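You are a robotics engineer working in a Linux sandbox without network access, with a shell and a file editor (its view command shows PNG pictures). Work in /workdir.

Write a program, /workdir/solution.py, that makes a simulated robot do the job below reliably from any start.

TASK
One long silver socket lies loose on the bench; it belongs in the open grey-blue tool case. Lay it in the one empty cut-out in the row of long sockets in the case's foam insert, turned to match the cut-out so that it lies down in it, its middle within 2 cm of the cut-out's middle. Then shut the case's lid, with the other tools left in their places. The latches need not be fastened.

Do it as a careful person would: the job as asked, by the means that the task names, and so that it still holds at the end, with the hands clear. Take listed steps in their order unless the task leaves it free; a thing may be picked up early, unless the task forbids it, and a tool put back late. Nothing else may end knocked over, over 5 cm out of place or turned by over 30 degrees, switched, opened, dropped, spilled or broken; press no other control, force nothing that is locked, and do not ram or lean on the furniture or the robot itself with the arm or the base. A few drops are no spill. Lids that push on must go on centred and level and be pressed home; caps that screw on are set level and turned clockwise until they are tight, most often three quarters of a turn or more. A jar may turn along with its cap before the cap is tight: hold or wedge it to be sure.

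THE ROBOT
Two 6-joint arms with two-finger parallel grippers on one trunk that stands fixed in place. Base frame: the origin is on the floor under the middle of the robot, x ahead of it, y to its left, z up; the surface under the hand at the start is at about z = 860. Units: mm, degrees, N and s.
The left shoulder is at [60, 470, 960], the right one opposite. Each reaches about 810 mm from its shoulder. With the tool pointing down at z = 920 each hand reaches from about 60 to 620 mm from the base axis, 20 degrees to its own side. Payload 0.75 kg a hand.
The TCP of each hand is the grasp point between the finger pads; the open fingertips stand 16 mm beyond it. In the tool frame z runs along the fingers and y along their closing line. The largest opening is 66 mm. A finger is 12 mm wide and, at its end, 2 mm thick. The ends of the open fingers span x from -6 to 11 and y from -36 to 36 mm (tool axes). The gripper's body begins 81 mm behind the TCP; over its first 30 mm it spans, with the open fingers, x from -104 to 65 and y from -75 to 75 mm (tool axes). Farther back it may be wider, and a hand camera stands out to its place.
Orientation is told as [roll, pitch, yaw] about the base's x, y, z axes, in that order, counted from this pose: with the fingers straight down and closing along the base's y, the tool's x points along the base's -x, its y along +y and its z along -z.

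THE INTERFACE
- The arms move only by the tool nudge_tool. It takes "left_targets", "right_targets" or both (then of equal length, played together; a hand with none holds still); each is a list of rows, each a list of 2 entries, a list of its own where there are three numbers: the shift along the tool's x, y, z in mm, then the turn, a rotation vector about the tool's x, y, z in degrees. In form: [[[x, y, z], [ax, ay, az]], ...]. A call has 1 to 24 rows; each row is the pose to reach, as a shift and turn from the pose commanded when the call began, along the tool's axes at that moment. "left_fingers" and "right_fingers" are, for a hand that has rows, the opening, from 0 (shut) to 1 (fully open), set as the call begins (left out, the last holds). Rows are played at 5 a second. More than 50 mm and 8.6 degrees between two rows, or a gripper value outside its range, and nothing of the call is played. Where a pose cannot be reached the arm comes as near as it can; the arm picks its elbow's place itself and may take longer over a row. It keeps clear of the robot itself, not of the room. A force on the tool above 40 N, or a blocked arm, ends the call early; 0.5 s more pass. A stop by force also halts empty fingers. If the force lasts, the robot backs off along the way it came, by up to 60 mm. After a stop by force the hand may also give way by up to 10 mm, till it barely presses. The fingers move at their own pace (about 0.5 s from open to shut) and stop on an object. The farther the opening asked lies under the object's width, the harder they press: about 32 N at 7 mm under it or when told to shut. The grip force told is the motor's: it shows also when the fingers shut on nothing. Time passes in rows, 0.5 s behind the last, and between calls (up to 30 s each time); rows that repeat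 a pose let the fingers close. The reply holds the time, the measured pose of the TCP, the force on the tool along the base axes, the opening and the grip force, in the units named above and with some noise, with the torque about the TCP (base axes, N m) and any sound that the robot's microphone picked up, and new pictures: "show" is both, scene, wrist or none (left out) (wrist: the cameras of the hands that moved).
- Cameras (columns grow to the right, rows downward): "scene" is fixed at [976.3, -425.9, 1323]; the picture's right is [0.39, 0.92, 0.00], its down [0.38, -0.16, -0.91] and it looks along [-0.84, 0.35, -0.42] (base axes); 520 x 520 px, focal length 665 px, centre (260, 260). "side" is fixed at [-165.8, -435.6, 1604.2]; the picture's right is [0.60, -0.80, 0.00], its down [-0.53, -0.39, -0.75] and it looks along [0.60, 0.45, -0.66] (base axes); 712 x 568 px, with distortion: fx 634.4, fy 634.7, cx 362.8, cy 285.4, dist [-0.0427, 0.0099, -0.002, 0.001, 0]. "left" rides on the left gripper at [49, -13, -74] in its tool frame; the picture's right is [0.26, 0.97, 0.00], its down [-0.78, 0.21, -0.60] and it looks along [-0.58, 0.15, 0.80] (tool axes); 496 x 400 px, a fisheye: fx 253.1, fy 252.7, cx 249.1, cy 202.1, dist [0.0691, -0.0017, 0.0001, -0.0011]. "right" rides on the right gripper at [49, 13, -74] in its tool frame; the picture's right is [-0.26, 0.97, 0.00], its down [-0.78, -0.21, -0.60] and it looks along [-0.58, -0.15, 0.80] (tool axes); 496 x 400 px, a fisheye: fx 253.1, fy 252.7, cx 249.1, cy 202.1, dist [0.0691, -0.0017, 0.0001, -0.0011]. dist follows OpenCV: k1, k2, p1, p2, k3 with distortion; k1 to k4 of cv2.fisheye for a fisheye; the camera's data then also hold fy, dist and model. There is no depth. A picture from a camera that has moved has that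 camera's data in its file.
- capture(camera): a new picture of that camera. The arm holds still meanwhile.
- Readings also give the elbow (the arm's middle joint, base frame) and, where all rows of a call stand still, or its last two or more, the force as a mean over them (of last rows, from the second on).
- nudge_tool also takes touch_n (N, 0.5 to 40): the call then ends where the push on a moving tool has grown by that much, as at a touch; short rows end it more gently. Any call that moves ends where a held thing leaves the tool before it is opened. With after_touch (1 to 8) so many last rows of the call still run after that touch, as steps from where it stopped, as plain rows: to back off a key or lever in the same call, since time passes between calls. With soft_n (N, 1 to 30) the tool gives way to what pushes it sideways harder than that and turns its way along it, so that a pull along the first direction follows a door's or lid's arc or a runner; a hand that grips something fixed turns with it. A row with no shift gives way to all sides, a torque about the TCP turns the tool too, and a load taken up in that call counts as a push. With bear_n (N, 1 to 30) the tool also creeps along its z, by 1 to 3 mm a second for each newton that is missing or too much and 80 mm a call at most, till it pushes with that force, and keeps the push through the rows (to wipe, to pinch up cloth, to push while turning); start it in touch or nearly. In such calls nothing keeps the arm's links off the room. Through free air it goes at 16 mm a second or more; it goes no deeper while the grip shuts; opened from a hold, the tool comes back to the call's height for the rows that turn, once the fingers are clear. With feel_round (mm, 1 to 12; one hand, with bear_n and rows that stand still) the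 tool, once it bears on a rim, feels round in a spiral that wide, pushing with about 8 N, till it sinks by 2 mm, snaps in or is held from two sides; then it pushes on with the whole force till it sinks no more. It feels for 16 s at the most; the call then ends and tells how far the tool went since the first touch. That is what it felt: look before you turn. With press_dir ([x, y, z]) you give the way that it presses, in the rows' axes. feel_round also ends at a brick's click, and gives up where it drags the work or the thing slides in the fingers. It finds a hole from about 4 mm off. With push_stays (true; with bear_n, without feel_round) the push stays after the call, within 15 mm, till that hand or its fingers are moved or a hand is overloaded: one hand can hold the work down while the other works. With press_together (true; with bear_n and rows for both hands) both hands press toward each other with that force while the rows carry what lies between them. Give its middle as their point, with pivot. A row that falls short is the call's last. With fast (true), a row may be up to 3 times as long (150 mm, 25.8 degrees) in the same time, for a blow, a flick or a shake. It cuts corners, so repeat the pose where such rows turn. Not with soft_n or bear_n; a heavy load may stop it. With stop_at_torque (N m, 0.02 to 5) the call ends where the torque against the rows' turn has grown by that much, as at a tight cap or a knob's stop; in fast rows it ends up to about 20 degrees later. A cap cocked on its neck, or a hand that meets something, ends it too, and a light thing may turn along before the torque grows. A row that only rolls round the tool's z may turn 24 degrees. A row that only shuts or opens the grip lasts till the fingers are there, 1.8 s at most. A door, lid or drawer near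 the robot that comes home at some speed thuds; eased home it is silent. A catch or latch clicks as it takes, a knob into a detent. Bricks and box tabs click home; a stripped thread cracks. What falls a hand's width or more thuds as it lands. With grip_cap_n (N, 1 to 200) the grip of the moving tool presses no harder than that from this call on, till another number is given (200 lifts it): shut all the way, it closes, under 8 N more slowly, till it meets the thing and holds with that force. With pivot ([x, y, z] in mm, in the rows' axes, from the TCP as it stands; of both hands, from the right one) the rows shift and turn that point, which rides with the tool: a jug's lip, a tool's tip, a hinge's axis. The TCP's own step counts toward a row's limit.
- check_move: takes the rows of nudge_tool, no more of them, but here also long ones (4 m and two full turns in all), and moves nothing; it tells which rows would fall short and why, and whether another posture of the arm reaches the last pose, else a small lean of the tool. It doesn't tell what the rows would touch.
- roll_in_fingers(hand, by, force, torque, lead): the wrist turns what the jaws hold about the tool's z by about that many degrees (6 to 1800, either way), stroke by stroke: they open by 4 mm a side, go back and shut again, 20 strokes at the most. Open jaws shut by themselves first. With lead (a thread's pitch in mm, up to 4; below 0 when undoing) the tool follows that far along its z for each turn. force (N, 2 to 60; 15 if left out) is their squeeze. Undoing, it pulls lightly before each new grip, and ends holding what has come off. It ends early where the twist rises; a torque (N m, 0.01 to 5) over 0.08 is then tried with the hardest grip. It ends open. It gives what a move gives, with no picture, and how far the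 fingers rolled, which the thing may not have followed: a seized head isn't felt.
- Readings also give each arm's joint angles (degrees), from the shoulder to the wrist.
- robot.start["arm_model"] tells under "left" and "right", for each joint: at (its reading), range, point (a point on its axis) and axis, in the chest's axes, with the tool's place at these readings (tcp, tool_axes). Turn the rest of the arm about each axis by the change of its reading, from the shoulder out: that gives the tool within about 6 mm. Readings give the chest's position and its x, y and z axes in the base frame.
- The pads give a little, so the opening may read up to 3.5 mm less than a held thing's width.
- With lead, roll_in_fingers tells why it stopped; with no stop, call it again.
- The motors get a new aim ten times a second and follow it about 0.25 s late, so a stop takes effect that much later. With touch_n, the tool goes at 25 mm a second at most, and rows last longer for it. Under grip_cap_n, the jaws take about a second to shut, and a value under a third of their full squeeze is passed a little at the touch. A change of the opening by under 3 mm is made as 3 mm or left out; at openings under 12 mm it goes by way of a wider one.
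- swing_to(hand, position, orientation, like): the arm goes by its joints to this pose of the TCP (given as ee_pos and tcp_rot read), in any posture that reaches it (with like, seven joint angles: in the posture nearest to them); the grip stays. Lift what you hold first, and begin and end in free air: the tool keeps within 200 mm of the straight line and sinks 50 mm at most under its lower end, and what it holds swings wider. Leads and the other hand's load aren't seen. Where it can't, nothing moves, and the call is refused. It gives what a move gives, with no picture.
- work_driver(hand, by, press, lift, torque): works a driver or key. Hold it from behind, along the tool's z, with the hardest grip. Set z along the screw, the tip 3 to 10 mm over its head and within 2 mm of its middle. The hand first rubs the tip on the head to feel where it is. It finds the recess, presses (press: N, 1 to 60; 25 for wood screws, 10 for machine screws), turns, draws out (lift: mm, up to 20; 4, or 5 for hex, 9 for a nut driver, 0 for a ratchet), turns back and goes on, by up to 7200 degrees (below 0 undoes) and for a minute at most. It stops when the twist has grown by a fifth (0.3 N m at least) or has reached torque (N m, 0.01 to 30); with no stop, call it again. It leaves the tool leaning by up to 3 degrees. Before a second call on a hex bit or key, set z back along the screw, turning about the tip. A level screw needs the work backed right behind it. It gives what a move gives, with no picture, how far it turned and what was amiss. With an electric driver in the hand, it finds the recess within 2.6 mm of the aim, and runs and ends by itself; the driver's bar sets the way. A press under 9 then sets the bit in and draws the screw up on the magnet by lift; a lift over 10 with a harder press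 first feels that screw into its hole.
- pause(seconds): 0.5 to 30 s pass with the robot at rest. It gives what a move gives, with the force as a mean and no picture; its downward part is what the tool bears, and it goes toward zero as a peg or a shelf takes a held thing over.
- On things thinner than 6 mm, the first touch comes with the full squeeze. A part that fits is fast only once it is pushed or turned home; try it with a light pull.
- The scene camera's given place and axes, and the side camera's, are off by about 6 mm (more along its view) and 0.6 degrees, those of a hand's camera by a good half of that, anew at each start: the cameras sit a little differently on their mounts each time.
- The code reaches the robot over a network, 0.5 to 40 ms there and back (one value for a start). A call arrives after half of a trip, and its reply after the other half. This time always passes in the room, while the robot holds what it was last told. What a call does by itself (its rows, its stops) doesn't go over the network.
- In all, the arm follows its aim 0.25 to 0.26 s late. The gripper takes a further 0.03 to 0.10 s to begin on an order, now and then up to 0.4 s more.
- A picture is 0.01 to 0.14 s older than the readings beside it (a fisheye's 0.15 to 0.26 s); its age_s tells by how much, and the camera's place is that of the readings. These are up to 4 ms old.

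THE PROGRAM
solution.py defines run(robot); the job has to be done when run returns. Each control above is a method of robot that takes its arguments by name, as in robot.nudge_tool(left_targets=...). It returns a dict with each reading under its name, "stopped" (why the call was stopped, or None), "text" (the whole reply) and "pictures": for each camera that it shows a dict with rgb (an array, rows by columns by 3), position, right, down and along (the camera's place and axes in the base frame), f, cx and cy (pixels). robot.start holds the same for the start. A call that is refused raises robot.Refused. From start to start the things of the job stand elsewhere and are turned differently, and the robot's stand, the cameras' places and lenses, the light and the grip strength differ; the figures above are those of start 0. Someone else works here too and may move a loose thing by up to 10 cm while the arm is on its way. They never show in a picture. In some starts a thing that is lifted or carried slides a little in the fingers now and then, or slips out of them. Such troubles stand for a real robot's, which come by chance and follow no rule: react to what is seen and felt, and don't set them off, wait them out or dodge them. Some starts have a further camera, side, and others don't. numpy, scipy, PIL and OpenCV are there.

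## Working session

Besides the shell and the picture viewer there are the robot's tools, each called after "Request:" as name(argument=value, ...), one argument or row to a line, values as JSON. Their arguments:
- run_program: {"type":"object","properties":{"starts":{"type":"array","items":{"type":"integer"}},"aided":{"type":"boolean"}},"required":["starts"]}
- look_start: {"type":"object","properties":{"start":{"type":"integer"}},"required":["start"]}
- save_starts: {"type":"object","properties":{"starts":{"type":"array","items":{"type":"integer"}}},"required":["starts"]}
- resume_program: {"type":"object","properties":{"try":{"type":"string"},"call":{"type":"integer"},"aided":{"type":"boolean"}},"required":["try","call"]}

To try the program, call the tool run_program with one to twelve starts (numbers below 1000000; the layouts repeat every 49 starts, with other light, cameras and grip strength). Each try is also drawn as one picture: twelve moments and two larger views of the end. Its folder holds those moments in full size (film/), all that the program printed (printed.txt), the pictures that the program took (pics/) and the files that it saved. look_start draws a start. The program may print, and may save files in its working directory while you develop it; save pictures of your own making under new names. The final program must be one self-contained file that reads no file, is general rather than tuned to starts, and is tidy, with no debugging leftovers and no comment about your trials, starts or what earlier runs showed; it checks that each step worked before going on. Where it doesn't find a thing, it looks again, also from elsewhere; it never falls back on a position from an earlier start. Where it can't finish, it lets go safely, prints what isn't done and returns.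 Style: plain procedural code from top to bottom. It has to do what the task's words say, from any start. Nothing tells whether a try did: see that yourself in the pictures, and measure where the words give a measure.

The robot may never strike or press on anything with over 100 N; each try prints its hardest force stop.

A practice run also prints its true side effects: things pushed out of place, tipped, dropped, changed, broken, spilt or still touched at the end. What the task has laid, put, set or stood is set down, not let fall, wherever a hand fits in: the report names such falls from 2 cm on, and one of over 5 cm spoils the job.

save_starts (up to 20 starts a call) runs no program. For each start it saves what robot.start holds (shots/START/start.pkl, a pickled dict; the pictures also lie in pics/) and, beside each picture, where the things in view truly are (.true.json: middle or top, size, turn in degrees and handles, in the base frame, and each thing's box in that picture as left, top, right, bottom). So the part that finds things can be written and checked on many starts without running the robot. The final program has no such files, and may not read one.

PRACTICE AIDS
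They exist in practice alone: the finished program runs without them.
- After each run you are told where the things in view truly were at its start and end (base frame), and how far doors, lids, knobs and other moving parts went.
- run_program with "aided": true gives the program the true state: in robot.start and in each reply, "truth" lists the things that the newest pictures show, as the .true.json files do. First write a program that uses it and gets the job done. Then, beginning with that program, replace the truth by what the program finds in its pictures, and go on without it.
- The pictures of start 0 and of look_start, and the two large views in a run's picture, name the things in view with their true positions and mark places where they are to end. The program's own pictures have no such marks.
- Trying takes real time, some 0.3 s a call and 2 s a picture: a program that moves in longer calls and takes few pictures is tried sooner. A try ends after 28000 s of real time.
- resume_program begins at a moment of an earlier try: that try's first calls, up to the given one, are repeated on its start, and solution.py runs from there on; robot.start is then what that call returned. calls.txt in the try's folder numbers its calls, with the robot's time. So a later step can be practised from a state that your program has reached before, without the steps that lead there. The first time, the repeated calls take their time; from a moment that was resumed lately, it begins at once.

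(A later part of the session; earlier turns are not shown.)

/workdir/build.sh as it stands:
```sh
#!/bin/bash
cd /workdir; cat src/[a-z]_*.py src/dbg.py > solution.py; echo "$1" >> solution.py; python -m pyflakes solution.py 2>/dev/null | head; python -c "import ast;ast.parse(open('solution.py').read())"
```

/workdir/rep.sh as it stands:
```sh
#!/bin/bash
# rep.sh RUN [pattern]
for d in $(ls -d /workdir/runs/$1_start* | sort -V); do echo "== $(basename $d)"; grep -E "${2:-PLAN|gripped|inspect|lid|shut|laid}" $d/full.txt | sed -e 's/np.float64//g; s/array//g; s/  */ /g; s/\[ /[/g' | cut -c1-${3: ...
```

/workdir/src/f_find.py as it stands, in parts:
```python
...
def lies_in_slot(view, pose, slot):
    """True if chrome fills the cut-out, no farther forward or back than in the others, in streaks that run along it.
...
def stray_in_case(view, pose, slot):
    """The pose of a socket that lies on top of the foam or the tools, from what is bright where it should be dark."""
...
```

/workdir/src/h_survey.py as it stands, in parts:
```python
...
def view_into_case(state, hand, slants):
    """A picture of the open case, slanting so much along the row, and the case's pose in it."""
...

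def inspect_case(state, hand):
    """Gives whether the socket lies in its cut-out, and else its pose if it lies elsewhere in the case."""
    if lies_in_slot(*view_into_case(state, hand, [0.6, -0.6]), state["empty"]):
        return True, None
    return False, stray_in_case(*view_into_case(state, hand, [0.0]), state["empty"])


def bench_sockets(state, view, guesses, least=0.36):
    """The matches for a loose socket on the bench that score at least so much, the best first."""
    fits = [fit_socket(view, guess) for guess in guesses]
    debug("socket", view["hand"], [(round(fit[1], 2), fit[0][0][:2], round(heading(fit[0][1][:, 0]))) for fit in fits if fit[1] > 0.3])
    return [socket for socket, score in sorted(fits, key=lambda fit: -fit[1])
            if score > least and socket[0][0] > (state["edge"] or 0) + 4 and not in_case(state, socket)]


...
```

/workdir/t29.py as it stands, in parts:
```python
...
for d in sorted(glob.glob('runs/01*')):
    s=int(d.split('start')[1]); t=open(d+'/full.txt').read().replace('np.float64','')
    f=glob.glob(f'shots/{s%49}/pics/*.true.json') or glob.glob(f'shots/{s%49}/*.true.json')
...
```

```bash
cd /workdir && ./rep.sh 021 "STOP|SWING|PLAN|slot|lid gap" 170
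```

```text
== 021_start55
[8] PLAN left 42 False [336. 70. 867.] -0,0,0 80,0,0 edge 226.0
[11] STOP ['move_socket', 'set_down', 'feel_down', 'follow']
[11] SWING [344.8 67. 878.2] moved [0.1 0. -0.3] dt 0.7 force [-1.8, 2.4, 7.7] w 13.2
[11] STOP ['move_socket', 'set_down', 'feel_down', 'follow']
[11] SWING [345. 66.9 877.9] moved [0. 0.1 0. ] dt 0.7 force [-0.6, 1.2, 10.6] w 13.2
[11] PLAN right 16 False None 80,-25,0 38,-25,0 edge 226.0
[14] STOP ['pick_up', 'come_astride', 'feel_down', 'follow']
[14] SWING [350.7 63.2 874.1] moved [0.1 0.1 0. ] dt 0.7 force [-1.8, -2.7, 5.6] w 36.0
[20] slot 0 1.0 shift 0.4 [-24.5 26.5 -25. 26.5 -24.5 25.5] aside 2.4 eye [-112.2 -38.1 216. ]
[22] lid gap True -1.9
== 021_start62
[8] PLAN right 16 False None -1,-20,5 -40,-20,0 edge 228.0
[10] STOP ['pick_up', 'come_astride', 'settle', 'follow']
[10] SWING [321.7 53.6 890.6] moved [-0.3 -1.2 -5. ] dt 0.7 force [-2.8, -8.5, 1.6] w 36.1
[10] PLAN right 16 False None -2,-25,5 -40,-25,0 edge 228.0
[11] STOP ['pick_up', 'come_astride', 'settle', 'follow']
[11] SWING [306. 51.8 912.4] moved [-0.3 -0.4 -4.6] dt 0.7 force [-2.2, -6.3, 2.0] w 36.1
[11] STOP ['move_socket', 'pick_up', 'back_off', 'follow']
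[11] SWING [296.5 51.8 928.6] moved [-0.4 -0.1 -3.5] dt 0.7 force [0.2, 0.4, 4.7] w 36.1
[11] PLAN right 16 False None -2,-25,5 -40,-25,0 edge 228.0
[19] slot 11 4.74 shift 1.2 [-22.5 25.5 -25.5 26.5 -25.5 25.5] aside -4.5 eye [125.1 -8.4 216.2]
[20] PLAN right 32 False [338. -80. 867.] -45,0,0 -0,0,0 edge 228.0
[22] PLAN right 0 False None 0,0,0 -37,0,0 edge 228.0
[30] slot -1 1.04 shift -1.0 [-28. 24. -27. 26. -27.5 24.5] aside 1.0 eye [-112.4 17.3 216.9]
[32] lid gap True 4.6
== 021_start69
[9] PLAN left 6 False None 1,-10,0 -74,-10,0 edge 234.0
[11] STOP ['pick_up', 'come_astride', 'settle', 'follow']
[11] SWING [329.6 147.3 888.6] moved [-0.3 0. -1.6] dt 0.8 force [-0.6, 0.3, 4.3] w 36.0
[11] PLAN left 6 False None 1,-10,0 -74,-10,0 edge 234.0
[13] STOP ['pick_up', 'come_astride', 'feel_down', 'follow']
[13] SWING [331.9 148. 875.9] moved [0. 0. 0.] dt 0.8 force [-1.2, 1.2, 5.8] w 36.2
[13] STOP ['pick_up', 'come_astride', 'feel_down', 'follow']
[13] SWING [332.1 148.1 875.8] moved [-0.1 -0.1 0. ] dt 0.8 force [-2.5, 1.3, 9.3] w 36.2
[19] slot 0 1.0 shift 0.6 [-26. 25.5 -27. 25. -26. 24.5] aside -2.8 eye [131.2 -4.9 204.5]
[21] lid gap True 1.8
== 021_start76
[8] PLAN left 44 False [338. 70. 867.] -2,0,0 60,0,0 edge 228.0
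[11] STOP ['move_socket', 'set_down', 'feel_down', 'follow']
[11] SWING [338.8 68.2 877.9] moved [0.1 0. 0. ] dt 0.8 force [-1.5, 2.2, 9.4] w 13.3
[11] STOP ['stow_socket', 'move_socket', 'set_down', 'ease_up']
[11] SWING [338.7 68.4 878.1] moved [-0.2 0.1 -0.1] dt 0.8 force [-0.8, 1.2, 6.2] w 13.3
[11] PLAN right 17 False None -120,20,0 -143,20,0 edge 228.0
[13] STOP ['pick_up', 'come_astride', 'settle', 'follow']
[13] SWING [337.9 57.2 889.3] moved [0. -0.9 -3.1] dt 0.7 force [2.5, 3.3, 6.1] w 36.0
[13] PLAN right 17 False None -120,20,0 -143,20,0 edge 228.0
[21] slot -5 1.85 shift -0.6 [-28. 25. -27. 25. -26.5 25. ] aside 2.5 eye [-120.9 9.2 212.2]
[22] PLAN right 59 False [338. 10. 867.] 34,-25,-5 20,-25,0 edge 228.0
[24] PLAN right 17 False None 23,-25,0 37,-25,-8 edge 228.0
[32] slot 0 1.0 shift -0.9 [-26.5 25. -26. 26. -25.5 26. ] aside -2.1 eye [116.4 -16.4 209.5]
[34] lid gap True 1.3
== 021_start81
[9] PLAN left 43 False [340. 70. 867.] 1,0,0 80,0,0 edge 230.0
[10] STOP ['pick_up', 'come_astride', 'settle', 'follow']
[10] SWING [333.1 98.2 902.6] moved [-0.3 0.4 -2.1] dt 0.8 force [0.0, 0.1, 4.8] w 35.9
[10] PLAN left 43 False [340. 70. 867.] -0,0,0 80,0,0 edge 230.0
[11] STOP ['pick_up', 'come_astride', 'settle', 'follow']
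[11] SWING [333.7 95.2 920.8] moved [0. 0. -2.4] dt 0.7 force [-1.5, 2.3, 2.8] w 35.9
[11] STOP ['move_socket', 'pick_up', 'back_off', 'follow']
[11] SWING [333.2 95.9 941.9] moved [-0.1 -0.1 -0.9] dt 0.8 force [-0.6, 0.7, 4.3] w 35.9
[11] PLAN left 43 False [340. 70. 867.] -1,0,0 80,0,0 edge 230.0
[14] PLAN right 12 False None 80,-25,0 -0,-25,0 edge 230.0
[23] slot 0 1.0 shift 0.0 [-26. 25. -26.5 25.5 -26. 25. ] aside -3.3 eye [123.8 -8. 214.2]
[25] lid gap True 1.7
```

```bash
cd /workdir && for s in 62 76; do echo == $s; sed -e 's/np.float64//g; s/array//g; s/  */ /g; s/\[ /[/g' runs/021_start$s/full.txt | grep -E "gripped|held|dip|down|slid|slot|stray|touch|case" | sed -n 1,60p | cut -c1-150 | awk '/PLAN/{n++} {print}' | head -42; done; cat show.py; cat t23.py
```

```text
== 62
[13] touch 14.2 of 21.0 [-7.4, -9.4, 9.0]
[14] gripped 12.9 [-0.7 3. 11.2]
[15] held 12.9 0.48 [-1. -1.9 10.8] 0.48 [-1. -1.9 10.8]
[15] case [0.77, 0.52, 0.77] [2.7 8.6 -4.7] [-0.5 -1.5 -1.4]
[15] dip move [4.9 27.7 -26.9]
[16] held 12.9 0.49 [-0.9 -1.9 10.7] 0.49 [-0.9 -1.9 10.7]
[16] case [0.76, 0.46, 0.76] [-0.2 9.5 -4.2] [-0.6 -1.2 -1.6]
[16] dip move [-2.7 1.9 -8.5]
[17] held 12.9 0.51 [-0.9 -0.9 10.7] 0.51 [-0.9 -0.9 10.7]
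[17] case [0.75, 0.75, 0.48] [-0.8 9.6 -3.9] [-0.4 -1.1 -1.7]
[17] dip move [-1.1 -0.7 0.9]
[17] touch 12.0 of 17.5 [-1.4, 1.4, 17.0]
[17] down [-0.3 -0.2 0.6] -0.2
[18] slid [-0.9 6.9 -0.3] 13.3
[19] slot 11 4.74 shift 1.2 [-22.5 25.5 -25.5 26.5 -25.5 25.5] aside -4.5 eye [125.1 -8.4 216.2]
[20] stray area 468
[20] stray area 468
[20] stray area 468
[20] stray [-13.2 -20.7 20.3] -97 fit 0.27 [-11.5 -20.4 20.3] -93
[21] case [0.68, 0.47, 0.5] [-1.5 1.2 -0.9] [-0.3 -0.2 -0.2]
[21] stray area 516
[21] stray area 516
[21] stray area 516
[21] stray [-15.1 -19.7 20.3] -99 fit 0.54 [-14. -20.1 20.3] -97
[22] case [0.62, 0.42, 0.46] [-2.2 2.3 -1.1] [0.1 -0.4 -0.3]
[22] stray area 451
[22] stray area 445
[22] stray area 445
[22] stray [-14.7 -18.8 20.3] -98 fit 0.57 [-14.1 -20.3 20.3] -98
[22] touch 12.0 of 17.5 [1.8, 0.1, 24.1]
[22] gripped 13.3 [-0.3 1.8 9. ]
[22] touch 13.3 of 17.5 [4.5, 7.9, 16.1]
[24] touch 15.4 of 21.0 [5.2, 11.1, 16.5]
[25] gripped 13.3 [0. 0.5 9. ]
[26] held 13.3 0.56 [0. -0.7 8.9] 0.57 [0. -0.7 8.9]
[26] case [0.58, 0.58, 0.41] [-2.3 3.2 -0.8] [-1.2 -0.8 -0.2]
[26] dip move [-2.6 -2.4 -27.3]
[27] held 13.3 0.59 [0. -0.4 8.9] 0.59 [0. -0.4 8.9]
[27] case [0.56, 0.56, 0.4] [-2.7 3.4 -1.6] [-0.7 -0.8 -0.3]
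[27] dip move [-1.2 -0.5 -9.8]
[28] held 13.3 0.51 [0. -0.5 8.9] 0.51 [0. -0.5 8.9]
[28] case [0.52, 0.52, 0.36] [-2.5 3.9 -1.5] [-0.8 -0.7 -0.3]
== 76
[10] touch 12.4 of 17.5 [4.9, -6.4, 15.6]
[11] gripped 13.3 [-0.3 -0.4 9. ]
[11] STOP ['move_socket', 'set_down', 'feel_down', 'follow']
[11] touch 16.0 of 21.0 [-1.5, 2.2, 9.4]
[11] STOP ['stow_socket', 'move_socket', 'set_down', 'ease_up']
[15] touch 15.4 of 21.0 [-12.5, -20.6, 5.6]
[16] gripped 13.3 [-1.2 -0.6 12. ]
[17] held 13.3 0.34 [0.1 0.9 11.6] 0.34 [0.1 0.9 11.6]
[17] case [0.62, 0.44, 0.44] [2.2 3.5 -1.5] [-0.8 -0.6 -1.2]
[17] dip move [0.4 14.8 -26.2]
[18] held 13.3 0.37 [-1.4 0.9 12.2] 0.37 [-1.4 0.9 12.2]
[18] case [0.64, 0.64, 0.42] [2.5 3.7 -0.1] [-0.6 -1.2 -1.5]
[18] dip move [0.2 -0.3 -7.6]
[19] held 13.3 0.38 [-1.4 0.8 12.2] 0.39 [-1.4 0.8 12.2]
[19] case [0.63, 0.63, 0.41] [2.8 3.9 0.1] [-0.3 -1.1 -1.5]
[19] dip move [0.3 0.2 -0.8]
[19] touch 14.5 of 21.0 [0.5, 0.6, 12.7]
[19] down [-0.1 2. -2. ] -0.0
[20] slid [-0.3 9.5 -0.1] 13.3
[21] slot -5 1.85 shift -0.6 [-28. 25. -27. 25. -26.5 25. ] aside 2.5 eye [-120.9 9.2 212.2]
[22] stray area 116
[22] stray area 116
[22] stray area 116
[22] stray [-16. -20.2 20.3] -93 fit 0.27 [-13.2 -18.2 20.3] -93
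[23] case [0.77, 0.53, 0.77] [1.2 0.9 -1.3] [0. -0.1 -0. ]
[23] stray area 318
[23] stray area 318
[23] stray area 318
[23] stray [-15.3 -24.9 20.3] -90 fit 0.47 [-13.9 -20.4 20.3] -92
[24] case [0.74, 0.49, 0.74] [1.9 0.9 -1.1] [0.3 -0. 0. ]
[24] stray area 427
[24] stray area 427
[24] stray area 427
[24] stray [-14.6 -24.7 20.3] -90 fit 0.5 [-14. -19.9 20.3] -93
[24] touch 12.9 of 17.5 [-12.0, -9.0, 10.0]
[24] gripped 13.0 [-5.2 -0.3 9.3]
[24] touch 14.8 of 21.0 [-8.4, -11.8, 9.1]
[26] touch 17.2 of 24.5 [-1.9, 4.5, 14.5]
[27] gripped 13.3 [-4.4 2.3 9. ]
[28] held 13.3 0.38 [-4.2 0.9 9.3] 0.38 [-4.2 0.9 9.3]
[28] case [0.83, 0.52, 0.83] [3.3 1.5 -1. ] [-0. -0.4 0. ]
[28] dip move [8.7 21.2 -24.1]
from dev import *
def views(d):
    D=load(d); out=[]
    for l in D['log']:
        v=dict(l['view']); v['rays']=D['lens'][v['hand']]['rays']; v['grey']=np.log(v['rgb'].mean(-1).astype(np.float32)+6); l['view']=v; out.append(l)
    return out
def gam(v): return (255*(v['rgb'][:,:,::-1]/255.)**0.7).astype(np.uint8)
if __name__=='__main__':
    ims=[]
    for a in sys.argv[2:]:
        d,r=a.split(':'); V=views(d)
        for i in eval(f'np.r_[{r.replace("..",":")}]'):
            im=cv2.resize(gam(V[i]['view'])[20:300,110:390],None,fx=1.4,fy=1.4,interpolation=cv2.INTER_CUBIC); cv2.putText(im,f'{d[9:]}:{i%len(V)}',(4,16),0,.5,(0,255,255)); ims.append(im)
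    tile(ims,int(sys.argv[1]))
from show import *
def rect(v,pose,h=16,sc=4):
    x,y=np.meshgrid(np.arange(-55,30,1/sc),np.arange(15,-58,-1/sc))
    P=np.dstack([x,y,0*x+h])@pose[1].T+pose[0]
    return cv2.remap(gam(v),project(v,P).astype(np.float32),None,cv2.INTER_CUBIC)
if __name__=='__main__':
    ims=[]
    for a in sys.argv[2:]:
        d,r=a.split(':'); V=views(d)
        for i in eval(f'np.r_[{r.replace("..",":")}]'):
            l=V[i]; v=l['view']; c=l['case']
            pose=fit_case(v,(c['origin'],turn('z',c['yaw'])),3,(8,5,3))[0]
            pose,s=fit_case(v,pose,None,(4,2.5,1.5,1.0))
            im=rect(v,pose); cv2.putText(im,f'{d}:{i} {s:.2f}',(4,16),0,.5,(0,255,255)); ims.append(im)
    tile(ims,int(sys.argv[1]))
```

```bash
cd /workdir && python show.py 4 021_start62:16..20 021_start76:18..22
```

```text
(no output)
```

View /workdir/v/a.png

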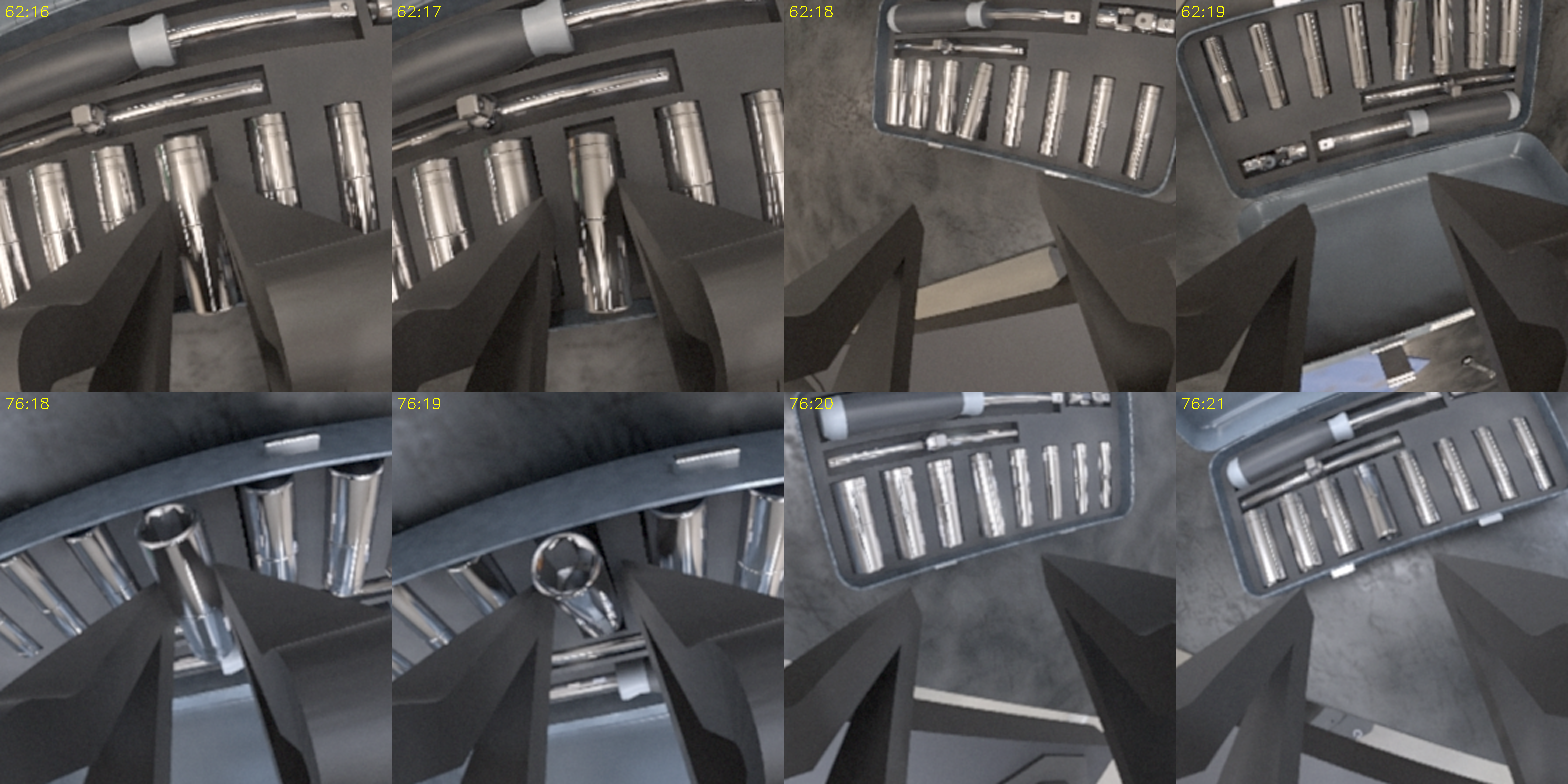

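```bash
cd /workdir && python - <<'EOF'
p='src/h_survey.py'; s=open(p).read()
a=s.index('def inspect_case'); b=s.index('def bench_sockets')
s=s[:a]+'''def inspect_case(state, hand):
    """Gives whether the socket lies in its cut-out, and else its pose if it lies elsewhere in the case.

    It has to look right from both sides, since from one side a tilt and a twist can hide each other.
    """
    slot = state["empty"]
    view, pose = view_into_case(state, hand, [0.6, -0.6])
    side = np.sign((view["eye"] - pose[0]) @ pose[1][:, 0])
    if lies_in_slot(view, pose, slot) and lies_in_slot(*view_into_case(state, view["hand"], [-0.6 * side]), slot):
        return True, None
    return False, stray_in_case(*view_into_case(state, hand, [0.0]), slot)


'''+s[b:]
open(p,'w').write(s)
EOF
./build.sh ""
```

```text
(no output)
```

Request:
run_program(
  starts=[52,53,59,60,67,78,111,125],
)

```text
start 52: the program ran to its end; ended at 246 s after 139 calls; force stops 0; side effects: none; picture: runs/022_start52/film.png
truly, at the start (base frame, mm): 10 mm deep socket middle [335.0, 100.0, 867.0], turned -90.0 degrees; tool case foam top [395.0, -88.0, 874.0], turned -13.0 degrees; tool case lid middle [415.0, 3.0, 933.0], turned to 105.0 degrees (shut 0.0, open 105.0); tool case left latch middle [370.0, 18.0, 1006.0], turned to 80.0 degrees (shut 0.0, open 80.0); tool case right latch middle [463.0, -3.0, 1006.0], turned to 80.0 degrees (shut 0.0, open 80.0); 13 mm deep socket middle [300.0, -90.0, 875.0], turned -13.0 degrees; 12 mm deep socket middle [326.0, -95.0, 874.0], turned -13.0 degrees; 11 mm deep socket middle [350.0, -101.0, 874.0], turned -13.0 degrees; tee handle head middle [356.0, -65.0, 875.0], slid to -0.0 (shut 0.0, open 47.0); sliding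 tee handle middle [356.0, -65.0, 872.0], turned -13.0 degrees; spinner handle middle [378.0, -48.0, 877.0], turned -103.0 degrees; 9 mm deep socket middle [403.0, -113.0, 872.0], turned -13.0 degrees; tool case middle [395.0, -90.0, 872.0], turned -13.0 degrees; 8 mm deep socket middle [429.0, -118.0, 872.0], turned -13.0 degrees; 7 mm deep socket middle [455.0, -124.0, 872.0], turned -12.0 degrees; universal joint middle [470.0, -67.0, 872.0], turned 95.0 degrees
truly, at the end (base frame, mm): 10 mm deep socket middle [379.0, -105.0, 873.0], turned -12.0 degrees; tool case foam top [397.0, -85.0, 874.0], turned -12.0 degrees; tool case lid middle [397.0, -85.0, 904.0], turned to -0.0 degrees (shut 0.0, open 105.0); tool case left latch middle [335.0, -145.0, 890.0], turned to 79.5 degrees (shut 0.0, open 80.0); tool case right latch middle [429.0, -165.0, 890.0], turned to 79.5 degrees (shut 0.0, open 80.0); 11 mm deep socket middle [354.0, -99.0, 874.0], turned -12.0 degrees; 12 mm deep socket middle [328.0, -94.0, 874.0], turned -12.0 degrees; 9 mm deep socket middle [404.0, -109.0, 872.0], turned -12.0 degrees; 13 mm deep socket middle [302.0, -88.0, 875.0], turned -12.0 degrees; 8 mm deep socket middle [431.0, -115.0, 872.0], turned -12.0 degrees; 7 mm deep socket middle [457.0, -121.0, 872.0], turned -12.0 degrees; 6 mm deep socket middle [483.0, -126.0, 872.0], turned -12.0 degrees; tool case middle [397.0, -87.0, 872.0], turned -12.0 degrees; tee handle head middle [357.0, -63.0, 875.0], slid to -0.0 (shut 0.0, open 47.0); microfibre cloth middle [620.0, -560.0, 866.0], its own corners [[508.0, -482.0, 863.0], [534.0, -655.0, 863.0], [731.0, -638.0, 864.0], [706.0, -453.0, 863.0]], 95% lying open; sliding tee handle middle [357.0, -63.0, 872.0], turned -12.0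 degrees
truly, parts that move: tool case lid turns from 0 (shut) to 105 (open) degrees: 105 at the start, -0 to 105 on the way, -0 at the end; tool case left latch turns from 0 (shut) to 80 (open) degrees: 80 at the start, 79.5 to 80 on the way, 79.5 at the end; tool case right latch turns from 0 (shut) to 80 (open) degrees: 80 at the start, 79.5 to 80 on the way, 79.5 at the end; tee handle head slides from 0 (shut) to 47 (open) mm: -0 at the start, -0 to -0 on the way, -0 at the end; universal joint cross turns from 0 (shut) to 40 (open) degrees: 0 at the start, 0 to 0 on the way, -0 at the end; breaker bar head turns from 0 (shut) to 90 (open) degrees: -0 at the start, -0 to -0 on the way, -0 at the end; universal joint tip turns from 0 (shut) to 40 (open) degrees: 0 at the start, 0 to 0 on the way, -0 at the end

start 53: the program ran to its end; ended at 178 s after 94 calls; force stops 0; side effects: none; picture: runs/022_start53/film.png
truly, at the start (base frame, mm): 10 mm deep socket middle [335.0, 150.0, 867.0], turned -90.0 degrees; tool case foam top [372.0, -52.0, 874.0], turned -19.0 degrees; tool case lid middle [402.0, 36.0, 933.0], turned to 105.0 degrees (shut 0.0, open 105.0); tool case left latch middle [358.0, 56.0, 1006.0], turned to 80.0 degrees (shut 0.0, open 80.0); tool case right latch middle [449.0, 25.0, 1006.0], turned to 80.0 degrees (shut 0.0, open 80.0); spinner handle middle [359.0, -11.0, 877.0], turned -109.0 degrees; 13 mm deep socket middle [278.0, -43.0, 875.0], turned -19.0 degrees; 12 mm deep socket middle [303.0, -52.0, 874.0], turned -19.0 degrees; 11 mm deep socket middle [326.0, -60.0, 874.0], turned -19.0 degrees; tee handle head middle [336.0, -25.0, 875.0], slid to -0.0 (shut 0.0, open 47.0); sliding tee handle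 middle [336.0, -25.0, 872.0], turned -19.0 degrees; 9 mm deep socket middle [377.0, -77.0, 872.0], turned -19.0 degrees; tool case middle [371.0, -54.0, 872.0], turned -19.0 degrees; 8 mm deep socket middle [402.0, -86.0, 872.0], turned -19.0 degrees; 7 mm deep socket middle [427.0, -95.0, 872.0], turned -19.0 degrees; 6 mm deep socket middle [452.0, -103.0, 872.0], turned -19.0 degrees
truly, at the end (base frame, mm): 10 mm deep socket middle [352.0, -69.0, 873.0], turned -19.0 degrees; tool case foam top [373.0, -53.0, 874.0], turned -19.0 degrees; tool case lid middle [373.0, -53.0, 904.0], turned to -0.0 degrees (shut 0.0, open 105.0); parts tray middle [550.0, 435.0, 870.0], turned -94.0 degrees; tool case right latch middle [395.0, -136.0, 890.0], turned to 79.9 degrees (shut 0.0, open 80.0); tool case left latch middle [304.0, -105.0, 890.0], turned to 79.9 degrees (shut 0.0, open 80.0); microfibre cloth middle [620.0, -511.0, 866.0], its own corners [[508.0, -432.0, 863.0], [534.0, -605.0, 863.0], [731.0, -588.0, 864.0], [706.0, -403.0, 863.0]], 95% lying open; 8 mm deep socket middle [402.0, -87.0, 872.0], turned -19.0 degrees; 7 mm deep socket middle [428.0, -96.0, 872.0], turned -19.0 degrees; 9 mm deep socket middle [378.0, -78.0, 872.0], turned -19.0 degrees; 6 mm deep socket middle [453.0, -104.0, 872.0], turned -19.0 degrees; breaker bar head middle [576.0, 211.0, 866.0], turned to -0.0 degrees (shut 0.0, open 90.0); 11 mm deep socket middle [327.0, -61.0, 874.0], turned -19.0 degrees
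truly, parts that move: tool case lid turns from 0 (shut) to 105 (open) degrees: 105 at the start, -0 to 105 on the way, -0 at the end; tool case left latch turns from 0 (shut) to 80 (open) degrees: 80 at the start, 79.9 to 80 on the way, 79.9 at the end; tool case right latch turns from 0 (shut) to 80 (open) degrees: 80 at the start, 79.9 to 80 on the way, 79.9 at the end; tee handle head slides from 0 (shut) to 47 (open) mm: -0 at the start, -0 to -0 on the way, -0 at the end; breaker bar head turns from 0 (shut) to 90 (open) degrees: -0 at the start, -0 to -0 on the way, -0 at the end; universal joint tip turns from 0 (shut) to 40 (open) degrees: 0 at the start, 0 to 0 on the way, 0 at the end; universal joint cross turns from 0 (shut) to 40 (open) degrees: 0 at the start, 0 to 0 on the way, -0 at the end; ratchet drive square turns from 0 (shut) to 360 (open) degrees: -0 at the start, -0 to -0 on the way, -0 at the end

start 59: the program ran to its end; ended at 180 s after 101 calls; force stops 0; side effects: none; picture: runs/022_start59/film.png
truly, at the start (base frame, mm): 10 mm deep socket middle [335.0, 50.0, 867.0], turned -90.0 degrees; tool case foam top [334.0, -265.0, 874.0], turned -48.0 degrees; tool case lid middle [403.0, -202.0, 933.0], turned to 105.0 degrees (shut 0.0, open 105.0); tool case right latch middle [439.0, -234.0, 1006.0], turned to 80.0 degrees (shut 0.0, open 80.0); tool case left latch middle [374.0, -163.0, 1006.0], turned to 80.0 degrees (shut 0.0, open 80.0); 8 mm deep socket middle [344.0, -309.0, 872.0], turned -48.0 degrees; 7 mm deep socket middle [362.0, -329.0, 872.0], turned -47.0 degrees; 9 mm deep socket middle [326.0, -290.0, 872.0], turned -48.0 degrees; 6 mm deep socket middle [380.0, -348.0, 872.0], turned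 -47.0 degrees; 11 mm deep socket middle [290.0, -250.0, 874.0], turned -48.0 degrees; tool case middle [333.0, -266.0, 872.0], turned -48.0 degrees; 12 mm deep socket middle [273.0, -232.0, 874.0], turned -48.0 degrees; universal joint middle [407.0, -291.0, 872.0], turned 60.0 degrees; tee handle head middle [315.0, -224.0, 875.0], slid to -0.0 (shut 0.0, open 47.0); universal joint tip middle [421.0, -306.0, 872.0], turned to 0.0 degrees (shut 0.0, open 40.0); sliding tee handle middle [315.0, -224.0, 872.0], turned -48.0 degrees
truly, at the end (base frame, mm): 10 mm deep socket middle [314.0, -265.0, 873.0], turned -48.0 degrees; tool case foam top [339.0, -260.0, 874.0], turned -48.0 degrees; tool case lid middle [339.0, -260.0, 904.0], turned to -0.0 degrees (shut 0.0, open 105.0); tool case right latch middle [319.0, -344.0, 890.0], turned to 79.7 degrees (shut 0.0, open 80.0); tool case left latch middle [254.0, -273.0, 890.0], turned to 79.7 degrees (shut 0.0, open 80.0); tool case middle [338.0, -262.0, 872.0], turned -48.0 degrees; 11 mm deep socket middle [295.0, -245.0, 874.0], turned -48.0 degrees; 12 mm deep socket middle [278.0, -227.0, 874.0], turned -48.0 degrees; sliding tee handle middle [320.0, -220.0, 872.0], turned -48.0 degrees; spinner handle middle [348.0, -218.0, 877.0], turned -138.0 degrees; 13 mm deep socket middle [261.0, -207.0, 875.0], turned -48.0 degrees; parts tray middle [550.0, 335.0, 870.0], turned -94.0 degrees; stop bracket middle [640.0, 477.0, 885.0], turned -90.0 degrees
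truly, parts that move: tool case lid turns from 0 (shut) to 105 (open) degrees: 105 at the start, -0 to 105 on the way, -0 at the end; tool case right latch turns from 0 (shut) to 80 (open) degrees: 80 at the start, 79.7 to 80 on the way, 79.7 at the end; tool case left latch turns from 0 (shut) to 80 (open) degrees: 80 at the start, 79.7 to 80 on the way, 79.7 at the end; tee handle head slides from 0 (shut) to 47 (open) mm: -0 at the start, -0 to -0 on the way, -0 at the end; universal joint tip turns from 0 (shut) to 40 (open) degrees: 0 at the start, 0 to 0 on the way, 0 at the end; universal joint cross turns from 0 (shut) to 40 (open) degrees: 0 at the start, 0 to 0 on the way, -0 at the end; breaker bar head turns from 0 (shut) to 90 (open) degrees: -0 at the start, -0 to -0 on the way, -0 at the end; ratchet drive square turns from 0 (shut) to 360 (open) degrees: -0 at the start, -0 to -0 on the way, -0 at the end

start 60: the program ran to its end; ended at 175 s after 104 calls; force stops 0; side effects: none; picture: runs/022_start60/film.png
truly, at the start (base frame, mm): 10 mm deep socket middle [385.0, 50.0, 867.0], turned -90.0 degrees; tool case foam top [423.0, -318.0, 874.0], turned -28.0 degrees; tool case lid middle [466.0, -235.0, 933.0], turned to 105.0 degrees (shut 0.0, open 105.0); tool case left latch middle [426.0, -209.0, 1006.0], turned to 80.0 degrees (shut 0.0, open 80.0); tool case right latch middle [511.0, -253.0, 1006.0], turned to 80.0 degrees (shut 0.0, open 80.0); 13 mm deep socket middle [331.0, -295.0, 875.0], turned -28.0 degrees; 12 mm deep socket middle [354.0, -307.0, 874.0], turned -28.0 degrees; 11 mm deep socket middle [376.0, -319.0, 874.0], turned -28.0 degrees; tee handle head middle [391.0, -286.0, 875.0],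 slid to -0.0 (shut 0.0, open 47.0); sliding tee handle middle [391.0, -286.0, 872.0], turned -28.0 degrees; 9 mm deep socket middle [424.0, -344.0, 872.0], turned -28.0 degrees; spinner handle middle [417.0, -275.0, 877.0], turned -118.0 degrees; tool case middle [422.0, -320.0, 872.0], turned -28.0 degrees; 8 mm deep socket middle [448.0, -356.0, 872.0], turned -28.0 degrees; 7 mm deep socket middle [471.0, -369.0, 872.0], turned -27.0 degrees; 6 mm deep socket middle [495.0, -381.0, 872.0], turned -28.0 degrees
truly, at the end (base frame, mm): 10 mm deep socket middle [403.0, -328.0, 873.0], turned -27.0 degrees; tool case foam top [425.0, -314.0, 874.0], turned -27.0 degrees; tool case lid middle [425.0, -314.0, 904.0], turned to -0.0 degrees (shut 0.0, open 105.0); tool case left latch middle [350.0, -355.0, 890.0], turned to 79.5 degrees (shut 0.0, open 80.0); tool case right latch middle [435.0, -399.0, 890.0], turned to 79.5 degrees (shut 0.0, open 80.0); tool case middle [424.0, -315.0, 872.0], turned -27.0 degrees; parts tray middle [600.0, 335.0, 870.0], turned -94.0 degrees
truly, parts that move: tool case lid turns from 0 (shut) to 105 (open) degrees: 105 at the start, -0 to 105 on the way, -0 at the end; tool case left latch turns from 0 (shut) to 80 (open) degrees: 80 at the start, 79.5 to 80 on the way, 79.5 at the end; tool case right latch turns from 0 (shut) to 80 (open) degrees: 80 at the start, 79.5 to 80 on the way, 79.5 at the end; tee handle head slides from 0 (shut) to 47 (open) mm: -0 at the start, -0 to -0 on the way, -0 at the end; breaker bar head turns from 0 (shut) to 90 (open) degrees: -0 at the start, -0 to -0 on the way, -0 at the end; ratchet reversing dial turns from -25 (shut) to 25 (open) degrees: 25 at the start, 25 to 25 on the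 way, 25 at the end; universal joint tip turns from 0 (shut) to 40 (open) degrees: 0 at the start, 0 to 0 on the way, 0 at the end; universal joint cross turns from 0 (shut) to 40 (open) degrees: 0 at the start, 0 to 0 on the way, -0 at the end

start 67: the program ran to its end; ended at 237 s after 130 calls; force stops 0; side effects: none; picture: runs/022_start67/film.png
truly, at the start (base frame, mm): 10 mm deep socket middle [385.0, 100.0, 867.0], turned -90.0 degrees; tool case foam top [471.0, -42.0, 874.0], turned -25.0 degrees; tool case lid middle [511.0, 42.0, 933.0], turned to 105.0 degrees (shut 0.0, open 105.0); tool case left latch middle [469.0, 67.0, 1006.0], turned to 80.0 degrees (shut 0.0, open 80.0); 13 mm deep socket middle [378.0, -23.0, 875.0], turned -25.0 degrees; 12 mm deep socket middle [402.0, -34.0, 874.0], turned -25.0 degrees; 11 mm deep socket middle [424.0, -45.0, 874.0], turned -25.0 degrees; spinner handle middle [463.0, 0.0, 877.0], turned -115.0 degrees; tee handle head middle [438.0, -12.0, 875.0], slid to -0.0 (shut 0.0, open 47.0); sliding tee handle middle [438.0, -12.0, 872.0], turned -25.0 degrees; 9 mm deep socket middle [473.0, -68.0, 872.0], turned -26.0 degrees; tool case right latch middle [556.0, 26.0, 1006.0], turned to 80.0 degrees (shut 0.0, open 80.0); tool case middle [470.0, -44.0, 872.0], turned -25.0 degrees; 8 mm deep socket middle [497.0, -79.0, 872.0], turned -26.0 degrees; 7 mm deep socket middle [521.0, -90.0, 872.0], turned -25.0 degrees; 6 mm deep socket middle [545.0, -102.0, 872.0], turned -25.0 degrees
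truly, at the end (base frame, mm): 10 mm deep socket middle [454.0, -52.0, 873.0], turned -25.0 degrees; tool case foam top [474.0, -37.0, 874.0], turned -25.0 degrees; tool case lid middle [474.0, -37.0, 904.0], turned to -0.0 degrees (shut 0.0, open 105.0); parts tray middle [600.0, 385.0, 870.0], turned -94.0 degrees; tool case left latch middle [401.0, -82.0, 890.0], turned to 79.8 degrees (shut 0.0, open 80.0); tool case right latch middle [488.0, -122.0, 890.0], turned to 79.8 degrees (shut 0.0, open 80.0)
truly, parts that move: tool case lid turns from 0 (shut) to 105 (open) degrees: 105 at the start, -0 to 105 on the way, -0 at the end; tool case left latch turns from 0 (shut) to 80 (open) degrees: 80 at the start, 79.8 to 80 on the way, 79.8 at the end; tee handle head slides from 0 (shut) to 47 (open) mm: -0 at the start, -0 to -0 on the way, -0 at the end; tool case right latch turns from 0 (shut) to 80 (open) degrees: 80 at the start, 79.8 to 80 on the way, 79.8 at the end; universal joint cross turns from 0 (shut) to 40 (open) degrees: 0 at the start, 0 to 0 on the way, -0 at the end; breaker bar head turns from 0 (shut) to 90 (open) degrees: -0 at the start, -0 to -0 on the way, -0 at the end

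start 78: the program ran to its end; ended at 189 s after 88 calls; force stops 0; side effects: none; picture: runs/022_start78/film.png
truly, at the start (base frame, mm): 10 mm deep socket middle [385.0, 150.0, 867.0], turned -90.0 degrees; tool case foam top [402.0, -12.0, 874.0], turned -33.0 degrees; tool case lid middle [453.0, 66.0, 933.0], turned to 105.0 degrees (shut 0.0, open 105.0); tool case left latch middle [416.0, 96.0, 1006.0], turned to 80.0 degrees (shut 0.0, open 80.0); 13 mm deep socket middle [313.0, 20.0, 875.0], turned -33.0 degrees; tool case right latch middle [496.0, 44.0, 1006.0], turned to 80.0 degrees (shut 0.0, open 80.0); spinner handle middle [400.0, 31.0, 877.0], turned -123.0 degrees; 12 mm deep socket middle [335.0, 5.0, 874.0], turned -33.0 degrees; tee handle head middle [373.0, 23.0, 875.0], slid to -0.0 (shut 0.0, open 47.0); sliding tee handle middle [373.0, 23.0, 872.0], turned -33.0 degrees; 11 mm deep socket middle [356.0, -8.0, 874.0], turned -33.0 degrees; 9 mm deep socket middle [401.0, -38.0, 872.0], turned -34.0 degrees; 8 mm deep socket middle [423.0, -52.0, 872.0], turned -34.0 degrees; tool case middle [401.0, -14.0, 872.0], turned -33.0 degrees; 7 mm deep socket middle [445.0, -67.0, 872.0], turned -33.0 degrees; 6 mm deep socket middle [467.0, -82.0, 872.0], turned -33.0 degrees
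truly, at the end (base frame, mm): 10 mm deep socket middle [393.0, 80.0, 867.0], turned 71.0 degrees; tool case foam top [402.0, -12.0, 874.0], turned -33.0 degrees; tool case lid middle [453.0, 66.0, 933.0], turned to 105.0 degrees (shut 0.0, open 105.0); tool case left latch middle [416.0, 96.0, 1006.0], turned to 80.0 degrees (shut 0.0, open 80.0); parts tray middle [600.0, 435.0, 870.0], turned -94.0 degrees; tool case right latch middle [496.0, 44.0, 1006.0], turned to 80.0 degrees (shut 0.0, open 80.0)
truly, parts that move: tool case lid turns from 0 (shut) to 105 (open) degrees: 105 at the start, 105 to 105 on the way, 105 at the end; tool case left latch turns from 0 (shut) to 80 (open) degrees: 80 at the start, 80 to 80 on the way, 80 at the end; tool case right latch turns from 0 (shut) to 80 (open) degrees: 80 at the start, 80 to 80 on the way, 80 at the end; tee handle head slides from 0 (shut) to 47 (open) mm: -0 at the start, -0 to -0 on the way, -0 at the end; universal joint tip turns from 0 (shut) to 40 (open) degrees: 0 at the start, 0 to 0 on the way, 0 at the end; universal joint cross turns from 0 (shut) to 40 (open) degrees: 0 at the start, 0 to 0 on the way, 0 at the end; breaker bar head turns from 0 (shut) to 90 (open) degrees: -0 at the start, -0 to -0 on the way, -0 at the end; ratchet drive square turns from 0 (shut) to 360 (open) degrees: -0 at the start, -0 to -0 on the way, -0 at the end
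Not done: the socket is not in its cut-out and the lid is not shut (the loose socket was not found).

start 111: the program ran to its end; ended at 167 s after 99 calls; force stops 0; side effects: none; picture: runs/022_start111/film.png
truly, at the start (base frame, mm): 10 mm deep socket middle [335.0, 50.0, 867.0], turned -90.0 degrees; tool case foam top [348.0, -277.0, 874.0], turned -130.0 degrees; tool case lid middle [420.0, -337.0, 933.0], turned to 105.0 degrees (shut 0.0, open 105.0); tool case right latch middle [393.0, -377.0, 1006.0], turned to 80.0 degrees (shut 0.0, open 80.0); tool case left latch middle [454.0, -303.0, 1006.0], turned to 80.0 degrees (shut 0.0, open 80.0); universal joint tip middle [319.0, -369.0, 872.0], turned to 0.0 degrees (shut 0.0, open 40.0); universal joint cross middle [326.0, -361.0, 872.0], turned to 0.0 degrees (shut 0.0, open 40.0); universal joint middle [333.0, -353.0, 872.0], turned -22.0 degrees; 6 mm deep socket middle [272.0, -334.0, 872.0], turned -130.0 degrees; 7 mm deep socket middle [288.0, -314.0, 872.0], turned -130.0 degrees; 8 mm deep socket middle [306.0, -293.0, 872.0], turned -130.0 degrees; 9 mm deep socket middle [322.0, -273.0, 872.0], turned -130.0 degrees; tool case middle [347.0, -276.0, 872.0], turned -130.0 degrees; tee handle head middle [386.0, -253.0, 875.0], slid to -0.0 (shut 0.0, open 47.0); spinner handle middle [391.0, -280.0, 877.0], turned 140.0 degrees; sliding tee handle middle [386.0, -253.0, 872.0], turned -130.0 degrees
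truly, at the end (base frame, mm): 10 mm deep socket middle [342.0, -256.0, 873.0], turned -129.0 degrees; tool case foam top [350.0, -280.0, 874.0], turned -129.0 degrees; tool case lid middle [350.0, -280.0, 904.0], turned to -0.0 degrees (shut 0.0, open 105.0); universal joint tip middle [322.0, -371.0, 872.0], turned to 0.0 degrees (shut 0.0, open 40.0); universal joint cross middle [329.0, -363.0, 872.0], turned to -0.0 degrees (shut 0.0, open 40.0); universal joint middle [335.0, -355.0, 872.0], turned -129.0 degrees; 6 mm deep socket middle [274.0, -337.0, 872.0], turned -129.0 degrees; 7 mm deep socket middle [291.0, -317.0, 872.0], turned -129.0 degrees; tool case right latch middle [264.0, -272.0, 890.0], turned to 79.6 degrees (shut 0.0, open 80.0); 8 mm deep socket middle [307.0, -296.0, 872.0], turned -129.0 degrees; 9 mm deep socket middle [325.0, -275.0, 872.0], turned -129.0 degrees; tool case middle [349.0, -279.0, 872.0], turned -129.0 degrees; tee handle head middle [388.0, -255.0, 875.0], slid to -0.0 (shut 0.0, open 47.0); spinner handle middle [393.0, -282.0, 877.0], turned 141.0 degrees; sliding tee handle middle [388.0, -255.0, 872.0], turned -129.0 degrees; 11 mm deep socket middle [359.0, -234.0, 873.0], turned -129.0 degrees
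truly, parts that move: tool case lid turns from 0 (shut) to 105 (open) degrees: 105 at the start, -0 to 105 on the way, -0 at the end; tool case right latch turns from 0 (shut) to 80 (open) degrees: 80 at the start, 79.6 to 80 on the way, 79.6 at the end; tool case left latch turns from 0 (shut) to 80 (open) degrees: 80 at the start, 79.6 to 80 on the way, 79.6 at the end; universal joint tip turns from 0 (shut) to 40 (open) degrees: 0 at the start, 0 to 0 on the way, 0 at the end; universal joint cross turns from 0 (shut) to 40 (open) degrees: 0 at the start, 0 to 0 on the way, -0 at the end; tee handle head slides from 0 (shut) to 47 (open) mm: -0 at the start, -0 to -0 on the way, -0 at the end; breaker bar head turns from 0 (shut) to 90 (open) degrees: -0 at the start, -0 to -0 on the way, -0 at the end; ratchet drive square turns from 0 (shut) to 360 (open) degrees: -0 at the start, -0 to -0 on the way, -0 at the end

start 125: the program ran to its end; ended at 205 s after 122 calls; force stops 0; side effects: none; picture: runs/022_start125/film.png
truly, at the start (base frame, mm): 10 mm deep socket middle [335.0, 100.0, 867.0], turned -90.0 degrees; tool case foam top [397.0, -198.0, 874.0], turned -53.0 degrees; tool case lid middle [471.0, -142.0, 933.0], turned to 105.0 degrees (shut 0.0, open 105.0); tool case left latch middle [447.0, -101.0, 1006.0], turned to 80.0 degrees (shut 0.0, open 80.0); tool case right latch middle [504.0, -177.0, 1006.0], turned to 80.0 degrees (shut 0.0, open 80.0); 12 mm deep socket middle [340.0, -159.0, 874.0], turned -53.0 degrees; 11 mm deep socket middle [355.0, -179.0, 874.0], turned -53.0 degrees; 13 mm deep socket middle [324.0, -138.0, 875.0], turned -53.0 degrees; 9 mm deep socket middle [387.0, -222.0, 872.0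], turned -53.0 degrees; tee handle head middle [382.0, -156.0, 875.0], slid to -0.0 (shut 0.0, open 47.0); sliding tee handle middle [382.0, -156.0, 872.0], turned -53.0 degrees; 8 mm deep socket middle [403.0, -243.0, 872.0], turned -53.0 degrees; spinner handle middle [410.0, -157.0, 877.0], turned -143.0 degrees; tool case middle [396.0, -199.0, 872.0], turned -53.0 degrees; 7 mm deep socket middle [419.0, -264.0, 872.0], turned -53.0 degrees; 6 mm deep socket middle [435.0, -285.0, 872.0], turned -53.0 degrees
truly, at the end (base frame, mm): 10 mm deep socket middle [371.0, -199.0, 873.0], turned -54.0 degrees; tool case foam top [397.0, -198.0, 874.0], turned -54.0 degrees; tool case lid middle [397.0, -198.0, 904.0], turned to -0.0 degrees (shut 0.0, open 105.0); tool case right latch middle [368.0, -279.0, 890.0], turned to 79.7 degrees (shut 0.0, open 80.0); 6 mm deep socket middle [435.0, -285.0, 872.0], turned -54.0 degrees; tool case left latch middle [312.0, -201.0, 890.0], turned to 79.7 degrees (shut 0.0, open 80.0); 7 mm deep socket middle [419.0, -264.0, 872.0], turned -54.0 degrees; 8 mm deep socket middle [403.0, -243.0, 872.0], turned -54.0 degrees; 9 mm deep socket middle [388.0, -221.0, 872.0], turned -54.0 degrees; tool case middle [396.0, -199.0, 872.0], turned -54.0 degrees; 11 mm deep socket middle [356.0, -178.0, 873.0], turned -53.0 degrees; universal joint tip middle [480.0, -248.0, 872.0], turned to 0.0 degrees (shut 0.0, open 40.0); universal joint cross middle [474.0, -239.0, 872.0], turned to -0.0 degrees (shut 0.0, open 40.0); parts tray middle [550.0, 385.0, 870.0], turned -94.0 degrees; universal joint middle [468.0, -231.0, 872.0], turned -54.0 degrees; 12 mm deep socket middle [341.0, -158.0, 874.0], turned -54.0 degrees
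truly, parts that move: tool case lid turns from 0 (shut) to 105 (open) degrees: 105 at the start, -0 to 105 on the way, -0 at the end; tool case left latch turns from 0 (shut) to 80 (open) degrees: 80 at the start, 79.7 to 80 on the way, 79.7 at the end; tool case right latch turns from 0 (shut) to 80 (open) degrees: 80 at the start, 79.7 to 80 on the way, 79.7 at the end; tee handle head slides from 0 (shut) to 47 (open) mm: -0 at the start, -0 to -0 on the way, -0 at the end; universal joint tip turns from 0 (shut) to 40 (open) degrees: 0 at the start, 0 to 0 on the way, 0 at the end; universal joint cross turns from 0 (shut) to 40 (open) degrees: 0 at the start, 0 to 0 on the way, -0 at the end; breaker bar head turns from 0 (shut) to 90 (open) degrees: -0 at the start, -0 to -0 on the way, -0 at the end; ratchet drive square turns from 0 (shut) to 360 (open) degrees: -0 at the start, -0 to -0 on the way, -0 at the end
```

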